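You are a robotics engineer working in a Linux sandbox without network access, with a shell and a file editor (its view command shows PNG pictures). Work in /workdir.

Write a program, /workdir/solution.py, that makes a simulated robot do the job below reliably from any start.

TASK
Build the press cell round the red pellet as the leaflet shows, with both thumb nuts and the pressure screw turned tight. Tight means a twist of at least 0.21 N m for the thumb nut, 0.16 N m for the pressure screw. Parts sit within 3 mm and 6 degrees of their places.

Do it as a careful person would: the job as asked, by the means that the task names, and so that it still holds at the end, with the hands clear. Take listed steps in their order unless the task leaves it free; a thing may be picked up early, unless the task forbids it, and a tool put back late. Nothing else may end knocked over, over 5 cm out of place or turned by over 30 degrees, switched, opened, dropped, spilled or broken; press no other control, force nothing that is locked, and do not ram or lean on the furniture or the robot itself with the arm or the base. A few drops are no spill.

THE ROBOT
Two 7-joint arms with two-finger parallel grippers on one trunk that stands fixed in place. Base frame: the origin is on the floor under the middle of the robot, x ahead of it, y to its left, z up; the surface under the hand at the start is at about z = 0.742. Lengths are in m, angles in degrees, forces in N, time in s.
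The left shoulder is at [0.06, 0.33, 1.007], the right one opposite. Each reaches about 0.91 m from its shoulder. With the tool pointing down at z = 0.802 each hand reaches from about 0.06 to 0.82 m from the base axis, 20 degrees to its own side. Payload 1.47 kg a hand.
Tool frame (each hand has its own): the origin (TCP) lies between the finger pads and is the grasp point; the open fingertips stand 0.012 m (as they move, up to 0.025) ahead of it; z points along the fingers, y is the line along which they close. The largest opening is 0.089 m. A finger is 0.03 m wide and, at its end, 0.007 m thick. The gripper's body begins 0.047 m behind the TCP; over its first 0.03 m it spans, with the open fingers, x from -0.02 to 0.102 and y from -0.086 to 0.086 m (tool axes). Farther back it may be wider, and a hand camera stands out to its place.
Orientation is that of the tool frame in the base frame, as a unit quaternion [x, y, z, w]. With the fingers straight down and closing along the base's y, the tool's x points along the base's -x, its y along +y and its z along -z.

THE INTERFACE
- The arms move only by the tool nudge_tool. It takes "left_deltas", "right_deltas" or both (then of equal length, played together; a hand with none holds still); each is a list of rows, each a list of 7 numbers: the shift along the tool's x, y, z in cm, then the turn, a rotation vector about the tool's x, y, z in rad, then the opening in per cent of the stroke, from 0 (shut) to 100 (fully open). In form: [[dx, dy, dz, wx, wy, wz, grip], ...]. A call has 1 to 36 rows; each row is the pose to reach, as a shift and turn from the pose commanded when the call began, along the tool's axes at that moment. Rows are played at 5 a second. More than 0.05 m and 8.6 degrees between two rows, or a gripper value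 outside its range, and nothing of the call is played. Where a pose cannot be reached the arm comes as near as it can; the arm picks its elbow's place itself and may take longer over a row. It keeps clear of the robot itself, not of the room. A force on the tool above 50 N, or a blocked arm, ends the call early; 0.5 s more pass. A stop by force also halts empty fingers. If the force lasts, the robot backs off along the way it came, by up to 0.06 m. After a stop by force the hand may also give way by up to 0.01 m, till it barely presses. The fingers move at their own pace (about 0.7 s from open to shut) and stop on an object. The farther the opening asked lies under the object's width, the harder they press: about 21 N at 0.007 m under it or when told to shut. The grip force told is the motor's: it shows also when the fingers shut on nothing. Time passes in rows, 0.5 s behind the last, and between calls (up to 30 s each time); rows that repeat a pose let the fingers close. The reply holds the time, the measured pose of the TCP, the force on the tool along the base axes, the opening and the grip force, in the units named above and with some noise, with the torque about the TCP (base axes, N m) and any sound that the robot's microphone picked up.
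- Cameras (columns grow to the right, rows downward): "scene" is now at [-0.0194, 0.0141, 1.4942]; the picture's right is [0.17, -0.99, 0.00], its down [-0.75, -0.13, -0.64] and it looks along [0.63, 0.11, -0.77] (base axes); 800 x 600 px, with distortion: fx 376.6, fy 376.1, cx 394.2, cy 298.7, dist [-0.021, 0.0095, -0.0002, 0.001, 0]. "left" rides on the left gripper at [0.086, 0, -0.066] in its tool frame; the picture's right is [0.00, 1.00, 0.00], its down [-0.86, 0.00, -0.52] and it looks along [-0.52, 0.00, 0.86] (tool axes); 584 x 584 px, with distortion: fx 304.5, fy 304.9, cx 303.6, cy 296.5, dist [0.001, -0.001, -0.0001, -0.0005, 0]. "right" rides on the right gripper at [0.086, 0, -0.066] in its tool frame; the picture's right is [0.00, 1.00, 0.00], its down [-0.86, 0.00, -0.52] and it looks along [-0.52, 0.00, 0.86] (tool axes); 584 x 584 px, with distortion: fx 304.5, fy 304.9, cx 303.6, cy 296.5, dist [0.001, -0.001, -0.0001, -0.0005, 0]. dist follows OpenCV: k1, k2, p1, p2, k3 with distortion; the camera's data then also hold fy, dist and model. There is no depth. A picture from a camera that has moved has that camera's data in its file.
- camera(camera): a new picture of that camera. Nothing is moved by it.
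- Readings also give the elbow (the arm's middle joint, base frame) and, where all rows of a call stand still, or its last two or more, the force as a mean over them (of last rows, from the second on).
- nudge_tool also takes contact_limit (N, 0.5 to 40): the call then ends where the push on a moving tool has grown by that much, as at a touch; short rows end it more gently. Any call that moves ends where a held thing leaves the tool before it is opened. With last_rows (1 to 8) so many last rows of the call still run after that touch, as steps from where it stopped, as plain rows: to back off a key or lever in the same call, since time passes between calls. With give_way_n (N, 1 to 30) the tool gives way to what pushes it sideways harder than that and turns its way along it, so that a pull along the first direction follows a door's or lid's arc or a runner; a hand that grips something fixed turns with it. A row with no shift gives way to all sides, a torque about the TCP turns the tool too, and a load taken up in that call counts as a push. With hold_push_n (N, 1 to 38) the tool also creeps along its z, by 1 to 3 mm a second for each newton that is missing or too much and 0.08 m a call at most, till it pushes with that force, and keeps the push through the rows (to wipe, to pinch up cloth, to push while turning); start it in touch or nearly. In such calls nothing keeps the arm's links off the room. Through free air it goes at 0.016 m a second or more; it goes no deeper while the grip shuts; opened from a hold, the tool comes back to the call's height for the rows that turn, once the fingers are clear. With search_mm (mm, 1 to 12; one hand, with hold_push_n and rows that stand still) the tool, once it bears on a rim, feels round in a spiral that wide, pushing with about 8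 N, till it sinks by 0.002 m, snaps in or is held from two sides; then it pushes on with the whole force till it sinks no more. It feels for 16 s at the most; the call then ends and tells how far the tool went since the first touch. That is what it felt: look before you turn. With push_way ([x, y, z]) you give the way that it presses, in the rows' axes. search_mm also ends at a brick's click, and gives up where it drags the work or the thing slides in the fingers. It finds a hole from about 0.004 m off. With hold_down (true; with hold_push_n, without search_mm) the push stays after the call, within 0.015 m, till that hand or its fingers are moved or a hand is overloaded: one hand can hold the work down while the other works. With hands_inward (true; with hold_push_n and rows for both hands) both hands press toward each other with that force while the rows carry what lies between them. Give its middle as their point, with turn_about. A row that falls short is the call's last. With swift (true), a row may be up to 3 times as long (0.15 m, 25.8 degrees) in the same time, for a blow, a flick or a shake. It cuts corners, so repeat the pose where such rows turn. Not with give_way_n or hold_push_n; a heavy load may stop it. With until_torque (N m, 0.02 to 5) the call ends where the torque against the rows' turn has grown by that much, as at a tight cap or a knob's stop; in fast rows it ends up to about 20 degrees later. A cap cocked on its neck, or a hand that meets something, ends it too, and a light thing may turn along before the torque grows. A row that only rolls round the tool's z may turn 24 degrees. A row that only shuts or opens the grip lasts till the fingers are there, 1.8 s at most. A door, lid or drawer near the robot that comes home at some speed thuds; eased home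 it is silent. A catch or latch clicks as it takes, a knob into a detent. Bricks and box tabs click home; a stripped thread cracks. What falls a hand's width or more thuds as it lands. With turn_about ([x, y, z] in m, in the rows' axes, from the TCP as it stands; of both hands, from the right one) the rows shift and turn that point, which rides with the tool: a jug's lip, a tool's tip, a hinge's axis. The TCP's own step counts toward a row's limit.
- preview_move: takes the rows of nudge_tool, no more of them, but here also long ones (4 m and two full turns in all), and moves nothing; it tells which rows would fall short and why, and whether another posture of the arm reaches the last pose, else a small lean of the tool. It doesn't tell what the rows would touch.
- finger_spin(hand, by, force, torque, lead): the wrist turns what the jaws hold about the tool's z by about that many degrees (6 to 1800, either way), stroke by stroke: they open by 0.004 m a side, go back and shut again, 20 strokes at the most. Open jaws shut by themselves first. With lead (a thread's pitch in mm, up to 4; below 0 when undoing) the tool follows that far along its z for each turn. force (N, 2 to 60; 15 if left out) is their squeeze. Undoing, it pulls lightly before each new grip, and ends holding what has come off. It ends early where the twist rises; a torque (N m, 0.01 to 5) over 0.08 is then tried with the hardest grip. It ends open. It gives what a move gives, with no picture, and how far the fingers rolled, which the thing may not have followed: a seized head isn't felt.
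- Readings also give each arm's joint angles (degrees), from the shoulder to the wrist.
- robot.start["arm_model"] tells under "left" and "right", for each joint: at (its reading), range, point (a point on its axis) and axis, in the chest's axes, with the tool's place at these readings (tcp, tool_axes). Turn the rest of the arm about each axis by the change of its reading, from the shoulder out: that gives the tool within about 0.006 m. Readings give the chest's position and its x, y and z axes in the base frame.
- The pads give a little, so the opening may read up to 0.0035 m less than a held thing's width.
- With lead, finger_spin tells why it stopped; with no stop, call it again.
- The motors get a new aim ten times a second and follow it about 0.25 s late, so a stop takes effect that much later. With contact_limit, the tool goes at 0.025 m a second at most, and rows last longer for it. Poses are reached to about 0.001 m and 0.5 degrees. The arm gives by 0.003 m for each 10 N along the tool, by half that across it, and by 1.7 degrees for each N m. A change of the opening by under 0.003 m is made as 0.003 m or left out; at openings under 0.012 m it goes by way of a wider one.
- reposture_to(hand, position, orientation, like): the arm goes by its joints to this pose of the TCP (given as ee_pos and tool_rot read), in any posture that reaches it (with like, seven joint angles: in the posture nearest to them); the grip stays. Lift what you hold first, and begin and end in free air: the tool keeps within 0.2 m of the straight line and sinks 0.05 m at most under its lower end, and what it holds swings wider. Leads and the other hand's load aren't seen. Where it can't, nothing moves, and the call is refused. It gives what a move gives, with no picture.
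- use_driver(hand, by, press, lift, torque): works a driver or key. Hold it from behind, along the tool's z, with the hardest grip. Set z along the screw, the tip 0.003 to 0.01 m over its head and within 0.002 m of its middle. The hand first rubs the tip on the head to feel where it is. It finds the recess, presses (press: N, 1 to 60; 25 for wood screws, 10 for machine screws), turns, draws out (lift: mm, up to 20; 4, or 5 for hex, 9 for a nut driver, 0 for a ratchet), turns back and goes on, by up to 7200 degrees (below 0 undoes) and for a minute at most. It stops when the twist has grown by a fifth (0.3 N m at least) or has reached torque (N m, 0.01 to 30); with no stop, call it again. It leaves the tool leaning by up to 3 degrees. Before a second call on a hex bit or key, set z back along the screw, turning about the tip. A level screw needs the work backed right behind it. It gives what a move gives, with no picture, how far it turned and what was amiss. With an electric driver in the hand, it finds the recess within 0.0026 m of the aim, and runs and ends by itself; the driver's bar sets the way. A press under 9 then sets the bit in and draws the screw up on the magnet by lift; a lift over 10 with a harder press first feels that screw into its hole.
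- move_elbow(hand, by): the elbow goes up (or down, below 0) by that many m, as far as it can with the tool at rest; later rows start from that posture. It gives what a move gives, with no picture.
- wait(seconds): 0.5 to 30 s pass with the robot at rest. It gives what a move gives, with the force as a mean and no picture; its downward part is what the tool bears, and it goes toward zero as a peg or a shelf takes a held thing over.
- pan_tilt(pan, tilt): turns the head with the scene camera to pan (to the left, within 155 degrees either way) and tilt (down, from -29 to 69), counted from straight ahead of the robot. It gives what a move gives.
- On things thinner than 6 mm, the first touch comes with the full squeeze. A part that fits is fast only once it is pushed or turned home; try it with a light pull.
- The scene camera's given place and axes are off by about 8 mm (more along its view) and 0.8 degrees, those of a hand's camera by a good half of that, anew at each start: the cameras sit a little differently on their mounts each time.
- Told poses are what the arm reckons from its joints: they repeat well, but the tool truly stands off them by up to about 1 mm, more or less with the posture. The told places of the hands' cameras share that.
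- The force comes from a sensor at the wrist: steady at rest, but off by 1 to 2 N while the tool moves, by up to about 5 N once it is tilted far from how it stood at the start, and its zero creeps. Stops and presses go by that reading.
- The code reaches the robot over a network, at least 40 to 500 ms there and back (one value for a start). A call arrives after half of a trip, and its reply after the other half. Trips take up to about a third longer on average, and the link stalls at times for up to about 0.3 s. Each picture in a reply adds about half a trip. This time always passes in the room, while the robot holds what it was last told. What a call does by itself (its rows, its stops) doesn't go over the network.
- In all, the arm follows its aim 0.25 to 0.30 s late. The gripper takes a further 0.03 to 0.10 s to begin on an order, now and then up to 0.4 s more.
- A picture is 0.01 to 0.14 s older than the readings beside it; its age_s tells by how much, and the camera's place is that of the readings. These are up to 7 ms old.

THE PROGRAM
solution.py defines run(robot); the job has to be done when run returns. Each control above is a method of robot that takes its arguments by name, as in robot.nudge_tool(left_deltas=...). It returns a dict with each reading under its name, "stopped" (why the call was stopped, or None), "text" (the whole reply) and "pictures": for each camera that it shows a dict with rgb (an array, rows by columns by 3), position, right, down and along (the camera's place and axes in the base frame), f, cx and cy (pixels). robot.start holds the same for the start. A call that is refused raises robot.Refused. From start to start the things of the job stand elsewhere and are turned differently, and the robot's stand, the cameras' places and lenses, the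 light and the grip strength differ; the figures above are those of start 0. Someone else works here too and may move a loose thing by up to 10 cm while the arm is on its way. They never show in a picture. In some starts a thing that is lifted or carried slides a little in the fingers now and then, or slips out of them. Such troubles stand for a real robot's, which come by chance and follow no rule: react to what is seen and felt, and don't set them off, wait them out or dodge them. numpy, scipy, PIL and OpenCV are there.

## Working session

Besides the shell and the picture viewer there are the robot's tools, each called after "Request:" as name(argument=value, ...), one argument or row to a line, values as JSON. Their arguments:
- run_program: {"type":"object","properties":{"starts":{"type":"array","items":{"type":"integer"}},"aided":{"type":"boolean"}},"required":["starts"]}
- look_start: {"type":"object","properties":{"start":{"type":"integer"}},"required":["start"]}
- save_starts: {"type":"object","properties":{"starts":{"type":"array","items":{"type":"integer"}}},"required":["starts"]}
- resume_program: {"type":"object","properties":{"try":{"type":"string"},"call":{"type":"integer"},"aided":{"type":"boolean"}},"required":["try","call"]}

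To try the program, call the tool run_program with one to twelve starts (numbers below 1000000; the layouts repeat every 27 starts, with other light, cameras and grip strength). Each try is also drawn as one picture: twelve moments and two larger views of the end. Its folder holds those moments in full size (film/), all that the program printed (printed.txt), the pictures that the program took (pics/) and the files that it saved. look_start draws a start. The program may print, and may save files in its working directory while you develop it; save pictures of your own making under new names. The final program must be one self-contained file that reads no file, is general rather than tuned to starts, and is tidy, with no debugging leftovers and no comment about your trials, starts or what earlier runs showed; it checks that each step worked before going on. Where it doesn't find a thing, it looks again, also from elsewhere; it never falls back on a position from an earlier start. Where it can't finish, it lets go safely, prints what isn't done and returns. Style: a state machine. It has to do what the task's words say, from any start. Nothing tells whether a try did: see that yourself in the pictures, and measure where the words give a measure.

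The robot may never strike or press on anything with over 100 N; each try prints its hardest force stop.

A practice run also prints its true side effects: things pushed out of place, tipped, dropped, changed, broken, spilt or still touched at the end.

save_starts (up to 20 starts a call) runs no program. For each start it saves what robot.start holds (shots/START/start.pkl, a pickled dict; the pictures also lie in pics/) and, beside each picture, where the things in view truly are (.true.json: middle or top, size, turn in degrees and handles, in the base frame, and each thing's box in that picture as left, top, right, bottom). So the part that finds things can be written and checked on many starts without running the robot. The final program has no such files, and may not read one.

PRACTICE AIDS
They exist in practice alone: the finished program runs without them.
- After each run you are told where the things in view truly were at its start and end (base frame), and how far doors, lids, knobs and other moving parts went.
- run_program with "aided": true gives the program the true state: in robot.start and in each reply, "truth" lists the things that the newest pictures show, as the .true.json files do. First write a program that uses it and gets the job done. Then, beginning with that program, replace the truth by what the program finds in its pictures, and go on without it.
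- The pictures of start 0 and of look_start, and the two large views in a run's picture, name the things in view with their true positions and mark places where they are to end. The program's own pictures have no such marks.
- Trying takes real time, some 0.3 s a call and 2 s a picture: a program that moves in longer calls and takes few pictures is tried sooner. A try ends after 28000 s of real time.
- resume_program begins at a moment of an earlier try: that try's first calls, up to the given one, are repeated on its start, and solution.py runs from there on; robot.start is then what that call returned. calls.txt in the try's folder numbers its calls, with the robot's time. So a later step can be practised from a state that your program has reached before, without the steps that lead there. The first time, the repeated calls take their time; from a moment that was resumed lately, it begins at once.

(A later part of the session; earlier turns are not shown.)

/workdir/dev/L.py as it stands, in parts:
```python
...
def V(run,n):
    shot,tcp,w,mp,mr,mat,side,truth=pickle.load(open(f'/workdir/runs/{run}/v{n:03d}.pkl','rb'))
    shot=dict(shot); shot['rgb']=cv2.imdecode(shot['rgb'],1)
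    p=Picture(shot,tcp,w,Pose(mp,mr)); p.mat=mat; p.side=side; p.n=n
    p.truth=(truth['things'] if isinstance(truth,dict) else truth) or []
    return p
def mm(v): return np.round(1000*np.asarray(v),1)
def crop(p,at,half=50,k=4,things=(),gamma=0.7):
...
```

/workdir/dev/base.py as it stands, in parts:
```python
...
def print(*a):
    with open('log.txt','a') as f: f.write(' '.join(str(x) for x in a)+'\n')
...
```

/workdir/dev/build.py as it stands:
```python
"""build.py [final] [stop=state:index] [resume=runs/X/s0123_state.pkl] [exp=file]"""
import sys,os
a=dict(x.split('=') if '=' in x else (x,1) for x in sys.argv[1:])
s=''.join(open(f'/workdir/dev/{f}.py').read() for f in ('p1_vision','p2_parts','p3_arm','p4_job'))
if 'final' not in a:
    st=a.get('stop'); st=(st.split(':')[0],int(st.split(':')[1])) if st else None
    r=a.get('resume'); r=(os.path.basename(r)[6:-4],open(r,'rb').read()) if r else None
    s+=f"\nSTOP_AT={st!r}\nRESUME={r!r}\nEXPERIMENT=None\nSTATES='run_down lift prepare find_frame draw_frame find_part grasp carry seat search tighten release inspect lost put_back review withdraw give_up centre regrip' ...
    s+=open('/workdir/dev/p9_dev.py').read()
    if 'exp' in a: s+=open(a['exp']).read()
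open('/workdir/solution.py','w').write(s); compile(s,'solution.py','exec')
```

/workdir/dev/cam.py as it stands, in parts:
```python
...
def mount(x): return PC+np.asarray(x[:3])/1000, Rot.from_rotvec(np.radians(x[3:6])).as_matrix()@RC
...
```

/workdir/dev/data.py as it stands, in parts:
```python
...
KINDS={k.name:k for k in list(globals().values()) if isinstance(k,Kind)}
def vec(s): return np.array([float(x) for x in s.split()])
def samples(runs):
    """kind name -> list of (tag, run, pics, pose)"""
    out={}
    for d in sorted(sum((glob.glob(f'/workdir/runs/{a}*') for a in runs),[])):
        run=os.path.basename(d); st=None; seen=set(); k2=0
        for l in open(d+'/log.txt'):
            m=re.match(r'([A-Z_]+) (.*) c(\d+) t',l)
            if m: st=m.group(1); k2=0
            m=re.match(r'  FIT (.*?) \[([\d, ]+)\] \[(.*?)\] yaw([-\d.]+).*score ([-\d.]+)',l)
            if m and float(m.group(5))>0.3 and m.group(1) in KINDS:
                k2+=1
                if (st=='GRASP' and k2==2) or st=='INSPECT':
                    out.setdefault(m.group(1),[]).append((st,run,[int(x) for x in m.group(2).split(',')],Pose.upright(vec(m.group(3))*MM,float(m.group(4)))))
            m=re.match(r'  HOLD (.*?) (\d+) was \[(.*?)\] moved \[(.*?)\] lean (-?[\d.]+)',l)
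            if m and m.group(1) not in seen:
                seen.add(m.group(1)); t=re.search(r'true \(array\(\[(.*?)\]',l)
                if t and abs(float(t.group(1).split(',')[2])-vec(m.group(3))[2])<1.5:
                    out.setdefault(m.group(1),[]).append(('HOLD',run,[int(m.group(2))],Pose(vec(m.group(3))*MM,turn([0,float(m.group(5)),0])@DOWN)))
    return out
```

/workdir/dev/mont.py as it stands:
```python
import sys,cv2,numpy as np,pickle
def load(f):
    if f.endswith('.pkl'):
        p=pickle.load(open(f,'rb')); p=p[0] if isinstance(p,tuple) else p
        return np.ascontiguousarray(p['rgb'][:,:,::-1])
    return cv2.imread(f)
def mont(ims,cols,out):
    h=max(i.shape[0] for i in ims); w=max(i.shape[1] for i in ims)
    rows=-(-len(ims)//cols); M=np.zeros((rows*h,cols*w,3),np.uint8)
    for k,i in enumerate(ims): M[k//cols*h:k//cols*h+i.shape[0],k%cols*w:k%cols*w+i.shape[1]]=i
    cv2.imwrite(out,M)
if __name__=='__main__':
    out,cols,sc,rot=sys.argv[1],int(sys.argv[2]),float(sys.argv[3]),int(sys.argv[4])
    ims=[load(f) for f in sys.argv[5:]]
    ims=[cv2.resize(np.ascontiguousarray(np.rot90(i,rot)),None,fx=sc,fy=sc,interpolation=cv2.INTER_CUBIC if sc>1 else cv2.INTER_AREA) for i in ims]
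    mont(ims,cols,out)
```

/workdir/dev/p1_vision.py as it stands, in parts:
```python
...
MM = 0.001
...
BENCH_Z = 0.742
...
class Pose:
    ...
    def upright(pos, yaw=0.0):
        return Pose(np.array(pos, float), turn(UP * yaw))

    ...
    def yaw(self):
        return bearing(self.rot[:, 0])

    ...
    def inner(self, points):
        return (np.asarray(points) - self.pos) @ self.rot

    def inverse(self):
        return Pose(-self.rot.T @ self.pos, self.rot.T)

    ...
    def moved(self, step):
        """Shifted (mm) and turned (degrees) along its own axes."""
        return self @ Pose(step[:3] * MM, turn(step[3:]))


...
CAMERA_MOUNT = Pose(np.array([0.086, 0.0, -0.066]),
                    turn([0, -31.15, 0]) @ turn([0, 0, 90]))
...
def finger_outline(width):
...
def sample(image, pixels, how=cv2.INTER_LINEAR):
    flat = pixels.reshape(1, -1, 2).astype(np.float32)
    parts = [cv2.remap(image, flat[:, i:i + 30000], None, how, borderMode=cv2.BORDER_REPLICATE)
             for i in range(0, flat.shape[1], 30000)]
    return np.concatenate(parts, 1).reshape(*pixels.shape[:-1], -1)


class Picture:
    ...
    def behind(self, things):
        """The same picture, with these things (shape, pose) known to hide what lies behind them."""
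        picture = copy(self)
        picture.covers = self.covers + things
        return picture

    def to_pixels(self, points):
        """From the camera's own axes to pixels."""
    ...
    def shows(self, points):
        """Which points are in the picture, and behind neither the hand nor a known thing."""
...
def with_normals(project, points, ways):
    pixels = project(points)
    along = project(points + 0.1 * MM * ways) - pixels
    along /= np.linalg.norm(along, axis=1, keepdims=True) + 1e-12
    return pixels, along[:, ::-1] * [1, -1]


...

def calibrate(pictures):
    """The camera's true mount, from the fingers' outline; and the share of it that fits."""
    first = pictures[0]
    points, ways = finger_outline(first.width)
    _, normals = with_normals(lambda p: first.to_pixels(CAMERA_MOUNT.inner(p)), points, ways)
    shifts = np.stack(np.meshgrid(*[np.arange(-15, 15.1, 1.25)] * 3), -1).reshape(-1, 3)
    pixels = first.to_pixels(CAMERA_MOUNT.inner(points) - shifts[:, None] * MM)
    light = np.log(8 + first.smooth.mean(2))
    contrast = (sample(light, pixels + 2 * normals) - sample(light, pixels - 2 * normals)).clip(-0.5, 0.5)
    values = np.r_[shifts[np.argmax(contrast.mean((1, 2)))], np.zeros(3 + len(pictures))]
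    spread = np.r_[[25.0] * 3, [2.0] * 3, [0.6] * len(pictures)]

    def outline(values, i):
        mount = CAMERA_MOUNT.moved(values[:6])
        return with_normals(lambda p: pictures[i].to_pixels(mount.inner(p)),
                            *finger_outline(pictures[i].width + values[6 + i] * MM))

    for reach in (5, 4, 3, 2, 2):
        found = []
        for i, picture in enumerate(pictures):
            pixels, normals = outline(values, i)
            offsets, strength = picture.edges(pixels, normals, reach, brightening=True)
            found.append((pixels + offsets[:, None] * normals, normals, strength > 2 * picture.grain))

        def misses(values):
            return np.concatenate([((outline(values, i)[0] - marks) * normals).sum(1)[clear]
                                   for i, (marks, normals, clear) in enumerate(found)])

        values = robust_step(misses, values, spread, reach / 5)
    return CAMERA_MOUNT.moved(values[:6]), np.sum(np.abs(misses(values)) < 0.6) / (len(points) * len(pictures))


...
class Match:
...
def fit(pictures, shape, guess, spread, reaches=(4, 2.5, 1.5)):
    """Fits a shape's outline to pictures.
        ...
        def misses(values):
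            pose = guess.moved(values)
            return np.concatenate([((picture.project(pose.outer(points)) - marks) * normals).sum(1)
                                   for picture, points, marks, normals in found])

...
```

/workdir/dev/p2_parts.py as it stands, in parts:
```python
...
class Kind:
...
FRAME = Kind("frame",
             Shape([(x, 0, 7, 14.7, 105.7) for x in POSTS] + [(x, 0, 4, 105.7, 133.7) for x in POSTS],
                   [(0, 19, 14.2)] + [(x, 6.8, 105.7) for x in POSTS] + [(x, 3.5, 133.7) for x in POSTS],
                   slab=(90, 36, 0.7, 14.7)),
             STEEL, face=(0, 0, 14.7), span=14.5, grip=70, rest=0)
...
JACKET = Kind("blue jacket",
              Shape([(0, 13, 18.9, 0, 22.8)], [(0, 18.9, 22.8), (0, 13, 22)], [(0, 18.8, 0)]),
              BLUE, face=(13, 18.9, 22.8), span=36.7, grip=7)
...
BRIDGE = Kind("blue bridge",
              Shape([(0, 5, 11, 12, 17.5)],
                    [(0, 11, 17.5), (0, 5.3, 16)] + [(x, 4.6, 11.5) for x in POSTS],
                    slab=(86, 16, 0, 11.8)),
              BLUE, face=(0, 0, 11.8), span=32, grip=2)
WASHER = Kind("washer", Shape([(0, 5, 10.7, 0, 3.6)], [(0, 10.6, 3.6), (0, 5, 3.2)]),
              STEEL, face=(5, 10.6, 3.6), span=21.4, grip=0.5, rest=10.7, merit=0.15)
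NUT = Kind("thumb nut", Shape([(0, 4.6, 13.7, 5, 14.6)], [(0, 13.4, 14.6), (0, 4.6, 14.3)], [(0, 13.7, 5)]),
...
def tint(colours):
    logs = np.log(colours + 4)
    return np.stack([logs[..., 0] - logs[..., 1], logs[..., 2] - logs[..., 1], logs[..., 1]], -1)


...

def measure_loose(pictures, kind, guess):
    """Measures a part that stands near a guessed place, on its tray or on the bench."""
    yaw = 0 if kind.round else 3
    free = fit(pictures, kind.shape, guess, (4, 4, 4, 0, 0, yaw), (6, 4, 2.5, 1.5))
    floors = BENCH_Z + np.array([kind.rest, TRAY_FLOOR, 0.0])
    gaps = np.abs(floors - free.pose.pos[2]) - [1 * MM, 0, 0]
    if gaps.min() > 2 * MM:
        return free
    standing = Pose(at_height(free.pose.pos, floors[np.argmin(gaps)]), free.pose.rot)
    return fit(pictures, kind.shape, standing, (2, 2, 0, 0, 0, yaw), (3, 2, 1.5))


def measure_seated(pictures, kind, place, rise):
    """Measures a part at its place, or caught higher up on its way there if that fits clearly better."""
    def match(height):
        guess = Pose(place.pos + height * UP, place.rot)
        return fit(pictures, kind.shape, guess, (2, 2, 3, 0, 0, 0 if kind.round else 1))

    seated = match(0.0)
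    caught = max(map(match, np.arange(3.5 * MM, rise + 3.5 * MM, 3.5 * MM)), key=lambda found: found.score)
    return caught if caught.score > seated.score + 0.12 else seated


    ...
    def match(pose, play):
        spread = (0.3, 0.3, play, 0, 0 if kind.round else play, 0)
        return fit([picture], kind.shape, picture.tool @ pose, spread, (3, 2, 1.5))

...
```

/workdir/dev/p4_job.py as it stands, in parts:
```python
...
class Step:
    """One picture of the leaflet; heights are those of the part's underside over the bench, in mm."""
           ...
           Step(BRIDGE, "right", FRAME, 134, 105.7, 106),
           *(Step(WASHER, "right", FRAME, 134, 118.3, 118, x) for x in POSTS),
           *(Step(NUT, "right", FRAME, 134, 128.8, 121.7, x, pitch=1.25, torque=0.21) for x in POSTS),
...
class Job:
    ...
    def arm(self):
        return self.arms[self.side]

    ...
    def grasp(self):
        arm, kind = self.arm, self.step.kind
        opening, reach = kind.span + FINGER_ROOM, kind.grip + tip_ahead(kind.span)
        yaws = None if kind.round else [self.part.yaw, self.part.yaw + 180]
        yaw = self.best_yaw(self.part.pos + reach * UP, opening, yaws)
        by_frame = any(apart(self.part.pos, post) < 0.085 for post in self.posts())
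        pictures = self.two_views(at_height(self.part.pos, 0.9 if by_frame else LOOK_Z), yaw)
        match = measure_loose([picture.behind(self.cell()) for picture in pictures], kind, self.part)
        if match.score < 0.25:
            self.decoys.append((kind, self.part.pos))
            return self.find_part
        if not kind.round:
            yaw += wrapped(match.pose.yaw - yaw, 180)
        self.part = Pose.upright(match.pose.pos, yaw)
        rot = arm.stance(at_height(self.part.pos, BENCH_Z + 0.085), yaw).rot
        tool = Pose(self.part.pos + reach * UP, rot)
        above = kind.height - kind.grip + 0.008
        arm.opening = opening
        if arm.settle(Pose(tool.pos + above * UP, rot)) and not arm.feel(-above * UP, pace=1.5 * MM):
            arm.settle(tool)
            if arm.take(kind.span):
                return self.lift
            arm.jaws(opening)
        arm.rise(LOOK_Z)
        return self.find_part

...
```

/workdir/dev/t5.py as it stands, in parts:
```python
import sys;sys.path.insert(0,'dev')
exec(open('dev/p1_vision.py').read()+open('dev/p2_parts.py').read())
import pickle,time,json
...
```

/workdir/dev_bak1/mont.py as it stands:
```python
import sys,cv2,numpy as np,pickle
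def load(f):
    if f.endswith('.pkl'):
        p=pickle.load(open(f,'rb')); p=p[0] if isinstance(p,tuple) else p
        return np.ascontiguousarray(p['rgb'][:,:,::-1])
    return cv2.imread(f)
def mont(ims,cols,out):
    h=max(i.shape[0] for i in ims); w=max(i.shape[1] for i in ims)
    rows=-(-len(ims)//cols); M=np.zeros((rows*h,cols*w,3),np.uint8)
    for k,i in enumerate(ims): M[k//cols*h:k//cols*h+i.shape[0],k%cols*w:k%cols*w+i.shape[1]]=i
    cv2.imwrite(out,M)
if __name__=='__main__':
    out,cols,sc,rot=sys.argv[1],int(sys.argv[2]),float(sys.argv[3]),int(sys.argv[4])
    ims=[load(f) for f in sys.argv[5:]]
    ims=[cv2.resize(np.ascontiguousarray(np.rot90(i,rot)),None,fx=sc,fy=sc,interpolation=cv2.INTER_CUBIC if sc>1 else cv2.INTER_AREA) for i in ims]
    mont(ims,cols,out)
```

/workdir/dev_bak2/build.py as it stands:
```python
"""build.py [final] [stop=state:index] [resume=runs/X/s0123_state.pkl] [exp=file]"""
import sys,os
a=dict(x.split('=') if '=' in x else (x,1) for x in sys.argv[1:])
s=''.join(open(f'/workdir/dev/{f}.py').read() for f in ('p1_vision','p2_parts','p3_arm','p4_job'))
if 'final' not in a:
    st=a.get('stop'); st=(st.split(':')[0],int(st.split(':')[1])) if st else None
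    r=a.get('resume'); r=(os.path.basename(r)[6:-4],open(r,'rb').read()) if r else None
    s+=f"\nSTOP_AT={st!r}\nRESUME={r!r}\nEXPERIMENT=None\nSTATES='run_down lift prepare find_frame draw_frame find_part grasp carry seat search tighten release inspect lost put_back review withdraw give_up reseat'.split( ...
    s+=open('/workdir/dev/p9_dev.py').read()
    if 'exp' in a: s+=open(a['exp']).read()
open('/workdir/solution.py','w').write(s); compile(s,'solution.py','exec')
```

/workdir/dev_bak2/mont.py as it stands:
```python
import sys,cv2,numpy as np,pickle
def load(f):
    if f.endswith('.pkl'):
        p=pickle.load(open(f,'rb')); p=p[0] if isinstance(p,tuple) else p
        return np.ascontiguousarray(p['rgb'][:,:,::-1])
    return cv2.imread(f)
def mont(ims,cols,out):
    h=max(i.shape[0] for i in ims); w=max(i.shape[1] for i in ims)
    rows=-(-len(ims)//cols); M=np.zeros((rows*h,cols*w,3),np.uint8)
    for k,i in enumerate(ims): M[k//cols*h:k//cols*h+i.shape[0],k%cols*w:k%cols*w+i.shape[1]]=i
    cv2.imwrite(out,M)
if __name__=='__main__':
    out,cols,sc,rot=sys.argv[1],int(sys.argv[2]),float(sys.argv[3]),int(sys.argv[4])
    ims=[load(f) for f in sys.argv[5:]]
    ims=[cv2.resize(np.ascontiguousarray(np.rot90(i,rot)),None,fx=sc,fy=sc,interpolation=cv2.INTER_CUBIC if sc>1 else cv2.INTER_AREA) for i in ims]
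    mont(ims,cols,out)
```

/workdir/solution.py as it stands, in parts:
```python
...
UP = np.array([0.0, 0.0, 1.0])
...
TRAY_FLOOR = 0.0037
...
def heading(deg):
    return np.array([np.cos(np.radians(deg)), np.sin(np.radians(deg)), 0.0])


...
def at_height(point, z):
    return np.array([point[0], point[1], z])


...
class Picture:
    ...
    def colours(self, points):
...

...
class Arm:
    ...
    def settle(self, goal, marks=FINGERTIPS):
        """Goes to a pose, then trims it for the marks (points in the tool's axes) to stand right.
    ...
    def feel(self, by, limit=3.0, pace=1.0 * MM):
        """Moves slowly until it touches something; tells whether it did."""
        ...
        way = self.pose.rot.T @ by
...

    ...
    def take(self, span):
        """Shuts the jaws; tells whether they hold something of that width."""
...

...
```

View /workdir/pics/m.png

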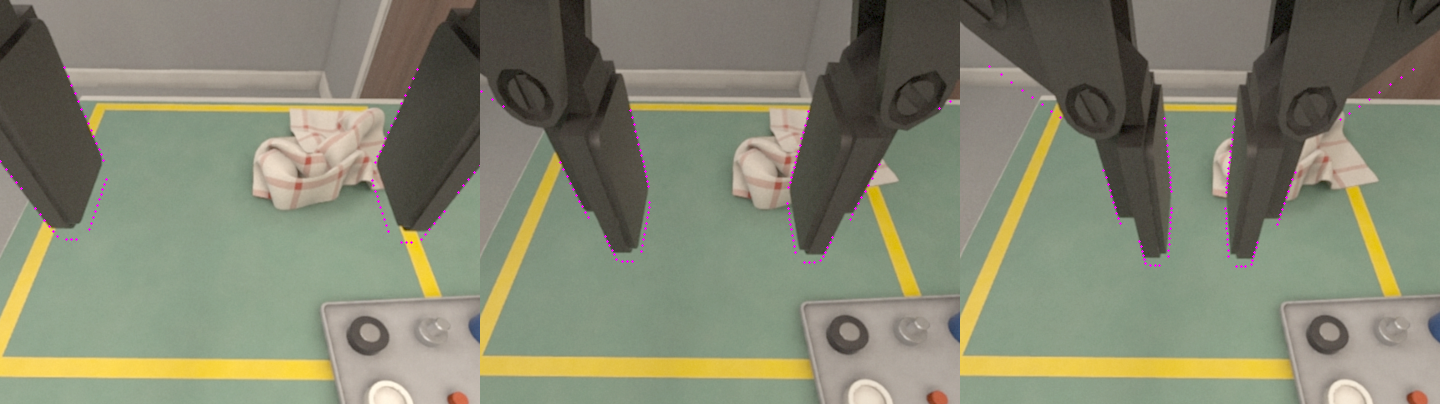

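```bash
cd /workdir && python3 - <<'E'
def cut(path, a, b, new):
    s=open(path).read(); i=s.index(a); j=s.index(b,i); open(path,'w').write(s[:i]+new+s[j:])
cut('dev/p1_vision.py','def calibrate(pictures)','    spread = np.r_[[25.0]','''def calibrate(pictures):
    """The camera's true mount, from the fingers' outline; and the share of it that fits."""
    shifts = np.stack(np.meshgrid(*[np.arange(-20, 20.1, 1.25)] * 3), -1).reshape(-1, 3)
    votes = np.zeros(len(shifts))
    for picture in pictures:
        points, ways = finger_outline(picture.width)
        _, normals = with_normals(lambda p: picture.to_pixels(CAMERA_MOUNT.inner(p)), points, ways)
        pixels = picture.to_pixels(CAMERA_MOUNT.inner(points) - shifts[:, None] * MM)
        light = np.log(8 + picture.smooth.mean(2))
        votes += (sample(light, pixels + 3 * normals) - sample(light, pixels - 3 * normals)).clip(-0.4, 0.4).mean((1, 2))
    mounts = []
    for _ in range(5):
        best = shifts[np.argmax(votes)]
        mounts.append(refine_mount(pictures, best))
        votes[np.linalg.norm(shifts - best, axis=1) < 4] = -np.inf
    return max(mounts, key=lambda mount: mount[1])


def refine_mount(pictures, shift):
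    values = np.r_[shift, np.zeros(3 + len(pictures))]
''')
s=open('dev/p1_vision.py').read()
s=s.replace("for reach in (5, 4, 3, 2, 2):","for reach in (7, 5, 4, 3, 2, 2):")
s=s.replace("""    return CAMERA_MOUNT.moved(values[:6]), np.sum(np.abs(misses(values)) < 0.6) / (len(points) * len(pictures))""","""    return CAMERA_MOUNT.moved(values[:6]), np.sum(np.abs(misses(values)) < 0.6) / (len(pixels) * len(pictures))""")
open('dev/p1_vision.py','w').write(s)
E
cd dev; cat > t14.py <<'E'
exec(open('/workdir/dev/L.py').read())
_r=refine_mount; got=[]
def refine_mount(p,s):
    r=_r(p,s); got.append(round(float(r[1]),2)); return r
for d in sorted(glob.glob('/workdir/runs/02[01]*')):
    run=os.path.basename(d)
    for ns in ((1,2,3),(4,5,6)):
        got.clear(); ps=[V(run,n) for n in ns]; t=time.time(); mount,q=calibrate(ps); old=V(run,9).camera; 
        if min(got[:1])<max(got)-0.02 or q<0.88 or 'start14' in run: print(run,mm(mount.pos-CAMERA_MOUNT.pos),got,round(time.time()-t,1))
E
python3 t14.py; cd ..;  awk '/^FIND_PART washer/{p=1} p' runs/021_start17/log.txt | grep -v '^    c\|^    pic\|SPOT' | cut -c1-150 | awk 'NR<36'
```

```text
021_start14 [-13.4   0.6  14.4] [0.86, 0.86, 0.44, 0.86, 0.86] 1.2
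021_start14 [-13.3   0.5  14.4] [0.85, 0.85, 0.45, 0.85, 0.34] 1.3
021_start18 [ 1.4  1.9 -2.9] [0.87, 0.87, 0.88, 0.87, 0.46] 1.3
FIND_PART washer c311 t471
GRASP washer c313 t474
  FIT washer [81, 82] [ 639.8 -284.1  750.3] yaw0.0 tilt0.0 d [ 0.4 -1.1 -2.4] [0. 0. 0.] score 0.75 share 1.00
  FIT washer [81, 82] [ 639.9 -283.   752.7] yaw0.0 tilt0.0 d [0.  1.1 0. ] [0. 0. 0.] score 0.66 share 1.00
      | stopped in row 3 (right hand): the held thing left the tool; the commanded pose is now the measured one
FIND_PART washer c325 t492
GRASP washer c327 t494
  FIT washer [84, 85] [ 646.3 -222.5  750.4] yaw0.0 tilt0.0 d [ 0.4 -0.6 -2.3] [0. 0. 0.] score 0.87 share 1.00
  FIT washer [84, 85] [ 647.1 -223.2  752.7] yaw0.0 tilt0.0 d [ 0.8 -0.7  0. ] [0. 0. 0.] score 0.81 share 1.00
      | stopped in row 3 (right hand): the held thing left the tool; the commanded pose is now the measured one
FIND_PART washer c338 t515
GRASP washer c340 t520
  FIT washer [87, 88] [ 652.3 -202.6  743.1] yaw0.0 tilt0.0 d [ 2.2 -1.9 -9.6] [0. 0. 0.] score 0.73 share 1.00
  FIT washer [87, 88] [ 652.3 -203.2  742. ] yaw0.0 tilt0.0 d [ 0.  -0.5  0. ] [0. 0. 0.] score 0.75 share 1.00
LIFT washer c350 t534
  held [-1.3  0.  27.4] [ 0.  -0.1  0. ]
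CARRY washer c351 t535
  HOLD washer 89 was [-1.3  0.  27.4] moved [ 0.  -0.  -0.3] lean -0.1->-0.1 score 0.63 true (array([ 0.2, -0.2, 24.1]), 0)
  FIT frame [89] [486.7 -39.4 741.4] yaw-29.2 tilt0.0 d [ 0.2  0.2 -0.6] [ 0.  0. -0.] score 0.58 share 0.68
  HOLD washer 91 was [-1.3  0.  27.4] moved [ 0.   0.  -0.3] lean -0.1->-0.1 score 0.32 true (array([-0. ,  0.5, 23.3]), 0)
  FIT frame [90, 91] [486.3 -39.3 740.9] yaw-29.2 tilt0.0 d [-0.4 -0.1 -1.1] [ 0.  0. -0.] score 0.71 share 0.68
SEAT washer c358 t545
  TRY washer off [-0.2  0.3] [0.3 0.1] yaw -0.1 tilt 0.3 touch True h 129.2 stop 118.3
  HOLD washer 92 was [-1.3  0.  27.4] moved [ 0.   0.  -0.2] lean -0.1->-0.1 score 0.55 true (array([-0.4, -0.5, 23.6]), 0)
  TRY washer off [0.2 0.1] [0.6 0.1] yaw -0.1 tilt 0.6 touch True h 128.9 stop 118.3
  TRY washer off [0.6 0.1] [ 0.6 -0.1] yaw -0.2 tilt 0.7 touch False h 114.7 stop 118.3
  HOLD washer 93 was [-1.3  0.  27.4] moved [ 0.   0.  -0.2] lean -0.1->-0.1 score 0.51 true (array([-0.1, -0.6, 24.4]), 1)
CARRY washer c369 t561
  HOLD washer 94 was [-1.3  0.  27.4] moved [ 0.  -0.  -0.3] lean -0.1->-0.1 score 0.62 true (array([-0.3,  0.4, 23.9]), 0)
  FIT frame [94] [486.3 -39.3 741.4] yaw-29.2 tilt0.0 d [-0.   0.  -0.6] [0.  0.  0.1] score 0.61 share 0.68
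  HOLD washer 96 was [-1.3  0.  27.4] moved [ 0.   0.  -0.3] lean -0.1->-0.1 score 0.33 true (array([-0.1, -0.4, 24.1]), 0)
  FIT frame [95, 96] [486.3 -39.5 741. ] yaw-29.2 tilt0.0 d [ 0.1 -0.2 -1. ] [ 0.   0.  -0.1] score 0.71 share 0.67
SEAT washer c375 t568
  TRY washer off [-0.6  0.5] [0.3 0.6] yaw 0.0 tilt 0.5 touch True h 129.5 stop 118.3
  HOLD washer 97 was [-1.3  0.  27.4] moved [ 0.   0.  -0.2] lean -0.1->-0.1 score 0.48 true (array([-0.6,  0.2, 24.2]), 1)
```

```bash
cd /workdir && awk '/^GRASP washer/{p=1} /^CARRY washer/{p=0} p' runs/021_start17/log.txt | sed -E 's/ j .*\]//; s/yaw([-0-9.]+) \[[^]]*\]/y\1/' | cut -c1-140 | grep -v 'SPOT\|pic' | head -16; grep CAL runs/021_start17/log.txt; cat > dev/t15.py <<'E'
exec(open('/workdir/dev/data.py').read())
# free-fit height error of loose parts per run and arm
for d in sorted(sum((glob.glob(f'/workdir/runs/{a}*') for a in sys.argv[1:]),[])):
    run=os.path.basename(d); st=None; out=[]; k=0
    for l in open(d+'/log.txt'):
        m=re.match(r'([A-Z_]+) (.*) c(\d+) t',l)
        if m: st=m.group(1); k=0
        m=re.match(r'  FIT (.*?) \[([\d, ]+)\] \[(.*?)\] yaw',l)
        if m and st=='GRASP' and k==0:
            k=1; out.append(f'{m.group(1)[:2]}{vec(m.group(3))[2]-742-1000*KINDS[m.group(1)].rest:+.1f}')
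    print(run[4:],*out)
E
python3 dev/t15.py 020 021
```

```text
GRASP washer c313 t474
    c314 t479 r 12  [ 639.  -282.6  934.7] y-112.4 F [-0.2, 0.0, -0.1] Mz -0.01 w 88.8 0.0 
    c315 t480 r 3  [ 639.4 -283.6  860. ] y-112.3 F [-0.3, 0.0, 0.2] Mz -0.01 w 88.8 0.1 j  
    c317 t483 r 11  [ 640.1 -282.6  859.9] y-52.5 F [-0.2, 0.1, 0.3] Mz -0.01 w 88.8 0.0 
  FIT washer [81, 82] [ 639.8 -284.1  750.3] yaw0.0 tilt0.0 d [ 0.4 -1.1 -2.4] [0. 0. 0.] score 0.75 share 1.00
  FIT washer [81, 82] [ 639.9 -283.   752.7] yaw0.0 tilt0.0 d [0.  1.1 0. ] [0. 0. 0.] score 0.66 share 1.00
    c319 t484 r 3  [ 639.1 -282.9  789.6] y-52.5 F [0.0, 0.0, 0.3] Mz -0.01 w 33.6 0.2 j  
    c320 t485 r 2  [ 640.2 -282.7  789.5] y-52.5 F [-0.2, 0.0, 0.2] Mz -0.01 w 33.6 0.1 j  
    c321 t487 r 7 {'contact_limit': 3.0} [ 640.5 -282.7  778.8] y-52.5 F [-0.2, 0.2, 0.0] Mz 0.0 w 33.6 0.0 j  
    c322 t488 r 1  [ 639.5 -282.9  777.8] y-52.5 F [-0.1, 0.0, 0.0] Mz -0.01 w 33.6 0.1 j  
    c323 t489 r 3  [ 639.7 -282.9  779.5] y-52.0 F [-0.5, 0.2, 2.6] Mz -0.02 w 0.0 22.3 j  stopped in row 3 (right hand): the held thing lef
      | stopped in row 3 (right hand): the held thing left the tool; the commanded pose is now the measured one
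    c324 t491 r 3  [ 639.8 -282.9  779.6] y-52.0 F [-0.1, -0.1, 0.1] Mz -0.02 w 32.8 0.1 j  
    c325 t492 r 3  [ 638.8 -282.7  859.9] y-52.0 F [-0.2, -0.2, -0.3] Mz -0.01 w 32.8 0.0 j  
FIND_PART washer c325 t492
    c326 t494 r 3  [ 640.4 -283.4  935.2] y-55.3 F [-0.2, 0.0, -0.2] Mz -0.02 w 88.8 0.1 j  
  CAL [-7.3 -0.8  7.7] 0.93
  CAL [3.7 3.2 6.6] 0.92
start4 wh-0.1 st-0.9 be-0.8 bl+0.1 re-0.9 br-0.9 bl-1.0 bl-0.7 wa-0.9 wa-0.5 th-0.3 th-1.7 pr-1.2
start5 wh-1.0 st-1.5 be-1.8 bl-0.7 re-2.1 br-1.1 bl-1.5 bl-0.8 wa-0.4 wa+0.0 th-1.5 th-1.2 pr-0.9
start6 wh+0.2 st-0.4 be+0.2 bl+0.2 re+0.2 br+0.0 bl+0.9 bl-1.1 wa-0.6 wa-1.1 th-0.6 th-0.4 pr-1.2
start7 wh-0.5 st-0.2 be-0.7 bl+0.3 re-0.1 br+0.0 bl-0.6 bl-1.1 wa-0.4 wa-1.3 th-0.1 th-0.9 th-0.7 pr-0.5
start8 wh-0.8 st-1.6 be-0.5 bl-1.1 re-1.4 br-0.8 bl-1.5 bl-1.8 wa-1.7 wa-1.5 th-1.4 th-1.7 pr-1.9
start9 wh+0.2 st-0.3 be-0.3 bl-1.2 re-0.1 re-0.1 br-0.9 bl+0.4 bl-0.1 wa-0.3 wa-0.8 th-0.1 th-0.6 pr-0.1
start10 wh+0.1 st-0.6 be+0.3 bl-0.5 re+0.7 re-0.4 br+0.5 bl-0.2 bl-0.6 wa+0.0 wa-0.2 th-1.5 th-0.9 pr-1.1
start11 wh-1.0 st-0.1 be-1.0 bl-0.3 re-0.7 br-1.1 bl-0.4 bl-1.1 wa+0.0 wa-0.1 th-0.5 th-0.6 pr-1.1
start12 wh-0.3 st-0.4 be-0.5 bl-0.6 re-0.6 br-0.6 bl-0.5 bl-0.8 wa-0.3 wa+0.3 th-0.8 th-0.1 pr-1.1
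start13 wh-0.5 st-0.9 be-0.5 bl-0.6 re-1.1 br-1.5 bl-0.8 bl-1.1 wa-1.4 wa-1.0 th-0.6 th-0.2 pr-0.7
start14
start15 wh-0.1 st-0.4 be+0.8 bl+0.2 re-0.3 br-0.2 bl-2.6 bl-1.4 wa-0.1 wa-0.5 th-0.3 th-0.4 pr-1.2
start16 wh-0.7 st-0.5 be-1.0 bl-1.1 re-0.7 br-1.7 bl-0.7 bl-2.4 wa-1.1 wa-1.7 th-1.7 th-1.7
start17 wh-0.7 st-0.1 be-1.1 bl-1.6 re-1.2 br-1.8 bl-0.9 bl-3.5 wa-2.4 wa-2.3 wa-9.6
start18 wh-0.1 st-0.2 be-0.5 bl-0.6 re-0.4 br+0.0 bl-0.5 bl-1.1 wa-1.1 wa-1.7 th-1.1 th-0.8 pr-1.5
start19 wh-0.1 st+0.4 st+0.0 be-0.3 bl-0.1 re-0.8 br+0.0 bl-0.2 bl-0.3 wa-2.1 wa-1.1 th-1.5 th-1.0 pr-2.4
start20 wh+0.1 st-0.3 be-0.5 bl+0.0 re-0.6 br-0.3 bl-0.6 bl-1.5 wa-1.4 wa-1.2 th-1.1 th-1.2 pr-1.9
start21 wh+0.1 st-0.3 st+1.3 be-0.1 bl-0.2 bl-0.2 re-0.3 br-0.9 bl-0.5 bl+0.5 wa-0.6 wa+0.2 th-0.2 th+0.4 pr-0.1
```

```bash
cd /workdir/dev && cat > t16.py <<'E'
exec(open('/workdir/dev/L.py').read())
ims=[]
for run,ns,at in (('021_start17',(81,82,84,87,88),[(.640,-.284),(.640,-.284),(.646,-.222),(.650,-.212),(.650,-.212)]),):
    for n,a in zip(ns,at):
        p=V(run,n); ims.append(crop(p,[*a,.75],60,2.4,gamma=1))
        print(n,[(t['centre'],t['tilt']) for t in p.truth if 'washer' in t['name']])
L=open('/workdir/runs/021_start16/log.txt').read(); i=L.index('LOST'); ns=[int(x) for x in re.findall(r'pic (\d+)',L[i:])]
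print(L[i-900:i])
k=0
for n in ns:
    p=V('021_start16',n); t=[t for t in p.truth if 'nut' in t['name'] and t['centre'][2]<0.8]
    if t and k<5 and p.shows(np.array([t[0]['centre']]))[0]: ims.append(crop(p,t[0]['centre'],40,3.6,gamma=1)); k+=1
print(t)
mont(ims,5,'/workdir/pics/m.png')
E
python3 t16.py | cut -c1-220
```

```text
81 [([0.646, -0.222, 0.755], 0), ([0.64, -0.284, 0.755], 0)]
82 [([0.646, -0.222, 0.755], 0), ([0.64, -0.284, 0.755], 0)]
84 [([0.646, -0.222, 0.755], 0), ([0.634, -0.29, 0.753], 32)]
87 [([0.653, -0.203, 0.748], 0), ([0.634, -0.29, 0.753], 31)]
88 [([0.653, -0.203, 0.748], 0), ([0.634, -0.29, 0.753], 31)]
aw-73.0 [-0.1  0.1] F [-0.6, -0.5, -0.2] Mz 0.0 w 39.2 0.0 j [6, 31, 12, 110, -10, 41, -84] 
    c416 t790 r 1  [ 584.7 -169.9  775.3] yaw-73.0 [-0.1 -0.1] F [-0.7, -0.4, -0.2] Mz 0.0 w 39.2 0.0 j  
    c417 t791 r 2  [ 584.2 -168.7  775.3] yaw-72.9 [-0.1 -0.1] F [-0.8, -0.2, 0.0] Mz 0.0 w 39.2 0.0 j  
    c418 t792 r 3  [ 584.7 -168.5  775.5] yaw-72.9 [-0.1 -0.1] F [-0.5, -0.2, -0.2] Mz 0.0 w 26.8 27.9 j  
LIFT thumb nut c418 t792
    c419 t794 r 4  [ 584.9 -169.4  805.6] yaw-73.0 [ 0. -0.] F [-0.8, -0.5, -0.6] Mz 0.0 w 26.8 28.0 j  
  held [-0.7 -0.  29.8] [0.  0.1 0. ]
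CARRY thumb nut c419 t794
    c420 t796 r 5  [ 585.  -169.1  935.9] yaw-72.9 [ 0. -0.] F [-0.7, -0.7, -0.9] Mz 0.0 w 0.0 20.0 j  stopped in row 5 (right hand): the held thing left the tool
      | heard: thud
      | stopped in row 5 (right hand): the held thing left the tool; the commanded pose is now the measured one

[{'name': 'thumb nut', 'centre': [0.628, -0.179, 0.76], 'size': [0.028, 0.028, 0.015], 'yaw': 125.0, 'tilt': 90, 'foot_top_z': [0.744, 0.776]}]
```

View /workdir/pics/m.png

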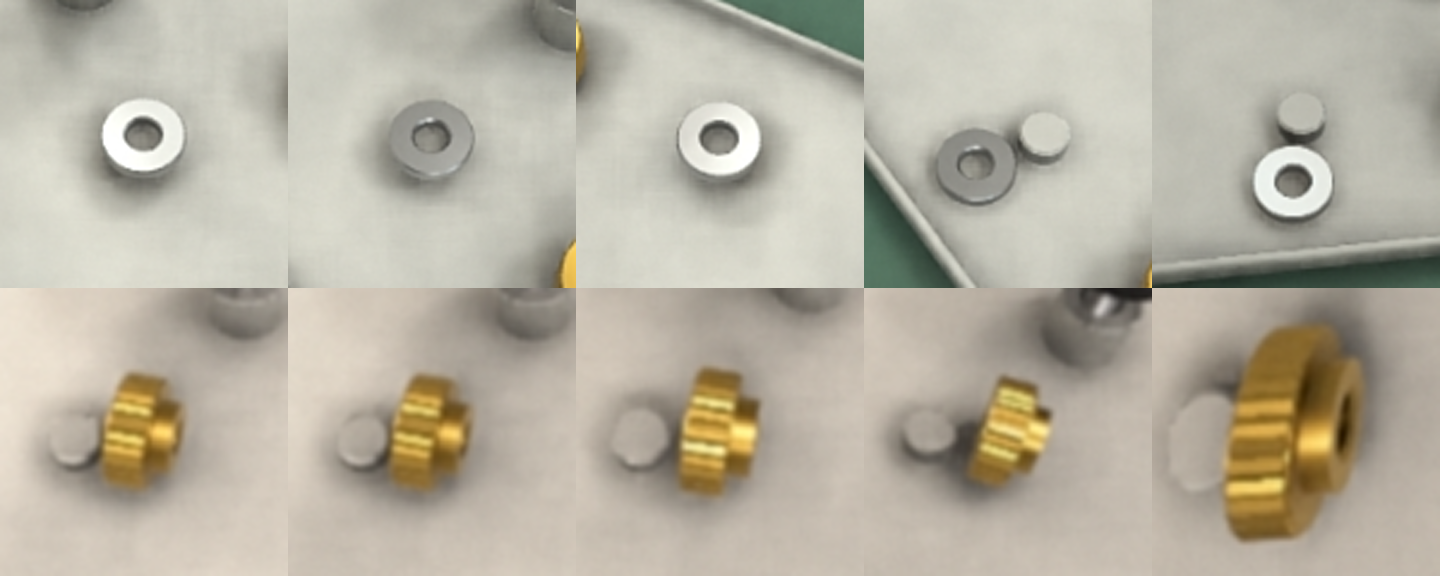

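```bash
cd /workdir && for r in 021_start19 021_start21; do grep -B5 '^LOST' runs/$r/log.txt | sed -E 's/ j .*\]//; s/yaw([-0-9.]+) \[[^]]*\]/y\1/' | cut -c1-130 | grep -v 'held \[\||'; done; cat > dev/t17.py <<'E'
exec(open('/workdir/dev/data.py').read())
E=[]
for d in sorted(sum((glob.glob(f'/workdir/runs/{a}*') for a in sys.argv[1:]),[])):
    run=os.path.basename(d); st=None; fs=[]
    for l in open(d+'/log.txt'):
        m=re.match(r'([A-Z_]+) (.*) c(\d+) t',l)
        if m: st=m.group(1); fs=[]
        m=re.match(r'  FIT (.*?) \[([\d, ]+)\] \[(.*?)\] yaw',l)
        if m and st=='GRASP':
            fs.append(vec(m.group(3)))
            if len(fs)==2:
                p=V(run,int(m.group(2).split(',')[1])); t=min(p.truth,key=lambda t:np.linalg.norm(np.array(t['centre'][:2])*1000-fs[0][:2])+100*('tray' in t['name']))
                c=np.array(t['centre'])*1000
                E.append([*(p.tool.rot.T@(fs[0]-c))[:2],*(p.tool.rot.T@(fs[1]-c))[:2],fs[0][2]-fs[1][2]])
E=np.array(E); print(len(E),'mean',E.mean(0),'std',E.std(0)); print(np.corrcoef(E.T)[4])
E
python3 dev/t17.py 020 021
```

```text
    c89 t139 l 4  [635.9 363.  814.3] y-176.8 F [0.4, -0.6, -1.3] Mz 0.02 w 12.7 27.4 j  
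CARRY steel anvil c89 t139
    c90 t141 l 5  [635.7 362.8 938.6] y-176.8 F [-0.1, -0.5, -0.5] Mz 0.02 w 0.0 21.6 j  stopped in row 5 (left hand): the held th
LOST steel anvil c90 t141
    c171 t294 l 4  [690.3 373.7 806.9] y93.7 F [0.5, 0.2, -0.7] Mz -0.02 w 36.4 27.7 j  
CARRY blue jacket c171 t294
    c172 t295 l 5  [690.3 374.2 908.4] y93.7 F [0.5, 0.1, -0.6] Mz -0.01 w 0.0 22.7 j  stopped in row 4 (left hand): the held thin
LOST blue jacket c172 t295
224 mean [ 0.12  0.01  0.33  0.1  -0.62] std [0.6  0.47 0.64 0.52 0.67]
[ 0.03  0.04 -0.34 -0.12  1.  ]
```

```bash
cd /workdir && cat >> dev/p1_vision.py <<'E'


def trim_mount(pictures, shape, pose):
    """Turns the camera's mount about the fingers, until views from different sides agree on a thing's place."""
    pivot = Pose.upright([0, 0, 0.01])
    mount = pictures[0].tool.inverse() @ pictures[0].camera
    terms = np.vstack([np.c_[np.eye(2), picture.tool.rot[:2, :2]] for picture in pictures])
    for _ in range(4):
        places = [fit([picture], shape, pose, (4, 4, 0, 0, 0, 3)).pose.pos[:2] for picture in pictures]
        miss = np.linalg.lstsq(terms, np.concatenate(places), rcond=None)[0][2:]
        swing = np.degrees([miss[1], -miss[0], 0]) / (pictures[0].tool.pos[2] - pose.pos[2])
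        mount = pivot.moved(np.r_[0, 0, 0, swing.clip(-0.5, 0.5)]) @ pivot.inverse() @ mount
        for picture in pictures:
            picture.camera = picture.tool @ mount
    return mount
E
cat > dev/t18.py <<'E'
exec(open('/workdir/dev/data.py').read())
from multiprocessing import Pool
def one(d):
    run=os.path.basename(d); st=None; fr={}; gr=[]; k=0; part=None
    for l in open(d+'/log.txt'):
        m=re.match(r'([A-Z_]+) (.*) c(\d+) t',l)
        if m: st=m.group(1); k=0; part=m.group(2)
        m=re.match(r'  FIT (.*?) \[([\d, ]+)\] \[(.*?)\] yaw([-\d.]+)',l)
        if not m: continue
        ns=[int(x) for x in m.group(2).split(',')]; P=Pose.upright(vec(m.group(3))*MM,float(m.group(4)))
        if m.group(1)=='frame' and len(ns)==2:
            if st=='FIND_FRAME': fr['left']=(ns,P)
            if st=='CARRY' and part=='washer' and 'right' not in fr: fr['right']=(ns,P)
        if st=='GRASP' and k==0: k=1; gr.append((KINDS[m.group(1)],ns,P))
    out=[]
    for side,(ns,P) in fr.items():
        P.pos[2]=BENCH_Z; ps=[V(run,n) for n in ns]; old=ps[0].tool.inverse()@ps[0].camera
        if side=='right': ps=[p.behind([(BRIDGE.shape,P@Pose.upright([0,0,.106])),(JACKET.shape,P@Pose.upright([0,0,.037]))]) for p in ps]
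        mount=trim_mount(ps,FRAME.shape,P); e=[]
        for kind,nn,G in gr:
            qs=[V(run,n) for n in nn]
            if qs[0].side!=side: continue
            for q in qs: q.camera=q.tool@mount
            m=fit(qs,kind.shape,G,(4,4,4,0,0,0 if kind.round else 3),(6,4,2.5,1.5))
            e.append([G.pos[2]-BENCH_Z-kind.rest,m.pose.pos[2]-BENCH_Z-kind.rest])
        out.append((run,side,Rotation.from_matrix(mount.rot@old.rot.T).as_rotvec(degrees=True)[:2],mm(np.median(e,0))))
    return out
if __name__=='__main__':
    R=sum(Pool(2).map(one,sorted(glob.glob('/workdir/runs/02[01]*'))),[])
    for side in ('left','right'):
        a=np.array([[*r[2],*r[3]] for r in R if r[1]==side]); print(side,'mean',a.mean(0),'std',a.std(0)); print(a[:,2],'\n',a[:,3])
E
cd dev && python3 t18.py
```

```text
left mean [-0.04 -0.05 -0.51 -0.59] std [0.15 0.15 0.44 0.62]
[-0.9 -1.5  0.2 -0.2 -1.1 -0.2 -0.  -0.7 -0.5 -0.8 -0.2 -0.7 -1.1 -0.4 -0.1 -0.3 -0.2] 
 [-1.3 -0.5 -2.  -0.1 -0.7 -0.1 -1.9 -0.1  0.1 -0.7 -0.2 -0.2 -1.  -0.9 -0.1 -0.1 -0.2]
right mean [ 0.02 -0.04 -0.95 -0.91] std [0.16 0.19 0.67 0.65]
[-0.8 -0.8 -0.8 -0.7 -1.7 -0.2 -0.7 -0.5 -0.6 -0.8 -0.4 -1.7 -2.9 -1.1 -1.3 -1.3  0.1] 
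 [-1.1 -0.6 -1.4 -0.7 -1.1  0.3 -1.  -0.5 -1.4 -0.3  0.1 -1.6 -2.6 -0.8 -1.1 -1.  -0.6]
```

```bash
cd /workdir && python3 - <<'E'
s=open('dev/p1_vision.py').read(); open('dev/p1_vision.py','w').write(s[:s.index('\n\ndef trim_mount')])
E
tail -3 dev/p1_vision.py | cut -c1-80; cat > dev/t19.py <<'E'
exec(open('/workdir/dev/data.py').read())
E=[]
for d in sorted(sum((glob.glob(f'/workdir/runs/{a}*') for a in sys.argv[1:]),[])):
    run=os.path.basename(d); st=None; fs=[]; z=None
    for l in open(d+'/log.txt'):
        m=re.match(r'([A-Z_]+) (.*) c(\d+) t',l)
        if m: st=m.group(1); fs=[]
        m=re.match(r'  FIT (.*?) \[([\d, ]+)\] \[(.*?)\] yaw',l)
        if m and st=='GRASP':
            fs.append(vec(m.group(3)))
            z=fs[0][2]-fs[1][2] if len(fs)==2 else None
        m=re.match(r'  HOLD (.*?) (\d+) was \[(.*?)\] moved \[(.*?)\]',l)
        if m and z is not None:
            dz=vec(m.group(4))[2]
            if abs(dz)<1.8: E.append([z,dz,list(KINDS).index(m.group(1))])
            z=None
E=np.array(E)
for k in set(E[:,2]): 
    print(list(KINDS)[int(k)],E[E[:,2]==k,:2].mean(0),end='; '); E[E[:,2]==k,:2]-=E[E[:,2]==k,:2].mean(0)
print(len(E),E.std(0),np.polyfit(E[:,0],E[:,1],1),np.corrcoef(E.T)[0,1])
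E
python3 dev/t19.py 020 021
```

```text
    views = [(picture, *visible(picture, pose)) for picture in pictures]
    votes = [picture.agreement(pixels, normals) for picture, points, pixels, nor
    return Match(pose, float(np.concatenate(votes).mean()) if votes else 0.0, ma
white insulator [-0.31  0.08]; steel anvil [-0.42  0.31]; beige sleeve [-0.49  0.06]; blue jacket [-0.46  0.05]; red pellet [-0.68  0.31]; brass plunger [-0.66  0.28]; black insulator [-0.53  0.21]; blue bridge [-0.81  0.56]; washer [-0.71  0.11]; thumb nut [-0.82  0.28]; pressure screw [-0.88  0.23]; 208 [0.6  0.36 3.19] [-0.25  0.  ] -0.42814282605684295
```

```bash
cd /workdir && python3 - <<'E'
def sub(path, a, b):
    s=open(path).read(); assert s.count(a)==1,(path,s.count(a),a); open(path,'w').write(s.replace(a,b))
def cut(path, a, b, new):
    s=open(path).read(); i=s.index(a); j=s.index(b,i); open(path,'w').write(s[:i]+new+s[j:])
P2='dev/p2_parts.py'; P4='dev/p4_job.py'
cut(P2,'def measure_loose','def measure_seated','''def floor_near(pictures, mat, pos, radius):
    """The height of what a part stands on: the bench where the mat shows round it, else a tray."""
    ring = np.array([at_height(pos, BENCH_Z) + (radius + 0.008) * heading(angle) for angle in range(0, 360, 10)])
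    hues = (tint(np.vstack([picture.colours(ring) for picture in pictures])) - mat)[:, :2]
    return BENCH_Z + TRAY_FLOOR * (np.mean(np.abs(hues).max(1) < 0.14) < 0.4)


def measure_loose(pictures, kind, mat, guess):
    """Measures a part that stands near a guessed place: on its rest, on a tray's floor or on the bench."""
    eye, spread = pictures[-1].camera.pos, (4, 4, 4, 0, 0, 0 if kind.round else 3)
    drops = {0.0, TRAY_FLOOR - kind.rest, -kind.rest}
    match = max((fit(pictures, kind.shape, Pose(guess.pos + drop * UP, guess.rot), spread, (6, 4, 2.5, 1.5))
                 for drop in drops), key=lambda found: found.score)
    pos = match.pose.pos
    floors = floor_near(pictures, mat, pos, kind.span / 2) + np.array([0.0, kind.rest - TRAY_FLOOR])
    gaps = np.abs(floors - pos[2] - MM)
    if gaps.min() < 4 * MM:
        pos[2] = floors[np.argmin(gaps)]
    return match


''')
sub(P2,'''    eye, spread = pictures[-1].camera.pos, (4, 4, 4, 0, 0, 0 if kind.round else 3)
''','''    spread = (4, 4, 4, 0, 0, 0 if kind.round else 3)
''')
sub(P2,'span=21.4, grip=0.5,','span=21.4, grip=-2.5,')
sub(P4,'Step(WASHER, "right", FRAME, 134, 118.3, 118, x)','Step(WASHER, "right", FRAME, 134, 120.3, 118, x)')
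sub(P4,'for picture in pictures], kind, self.part)','for picture in pictures], kind, arm.mat, self.part)')
sub(P4,'''        if arm.settle(Pose(tool.pos + above * UP, rot)) and not arm.feel(-above * UP, pace=1.5 * MM):
            arm.settle(tool)
            if arm.take(kind.span):
                return self.lift
''','''        if arm.settle(Pose(tool.pos + above * UP, rot)):
            if not arm.feel(-above * UP, pace=1.5 * MM):
                arm.settle(tool)
            if arm.pose.pos[2] < tool.pos[2] + 4 * MM and arm.take(kind.span):
                return self.lift
''')
E
python3 dev/build.py final && cp solution.py dev/final_v1.py && python3 dev/build.py && ls runs/021_start17/s03[01]*
```

```text
runs/021_start17/s0302_seat.pkl
runs/021_start17/s0305_centre.pkl
runs/021_start17/s0305_release.pkl
runs/021_start17/s0307_inspect.pkl
runs/021_start17/s0311_find_part.pkl
runs/021_start17/s0313_grasp.pkl
```

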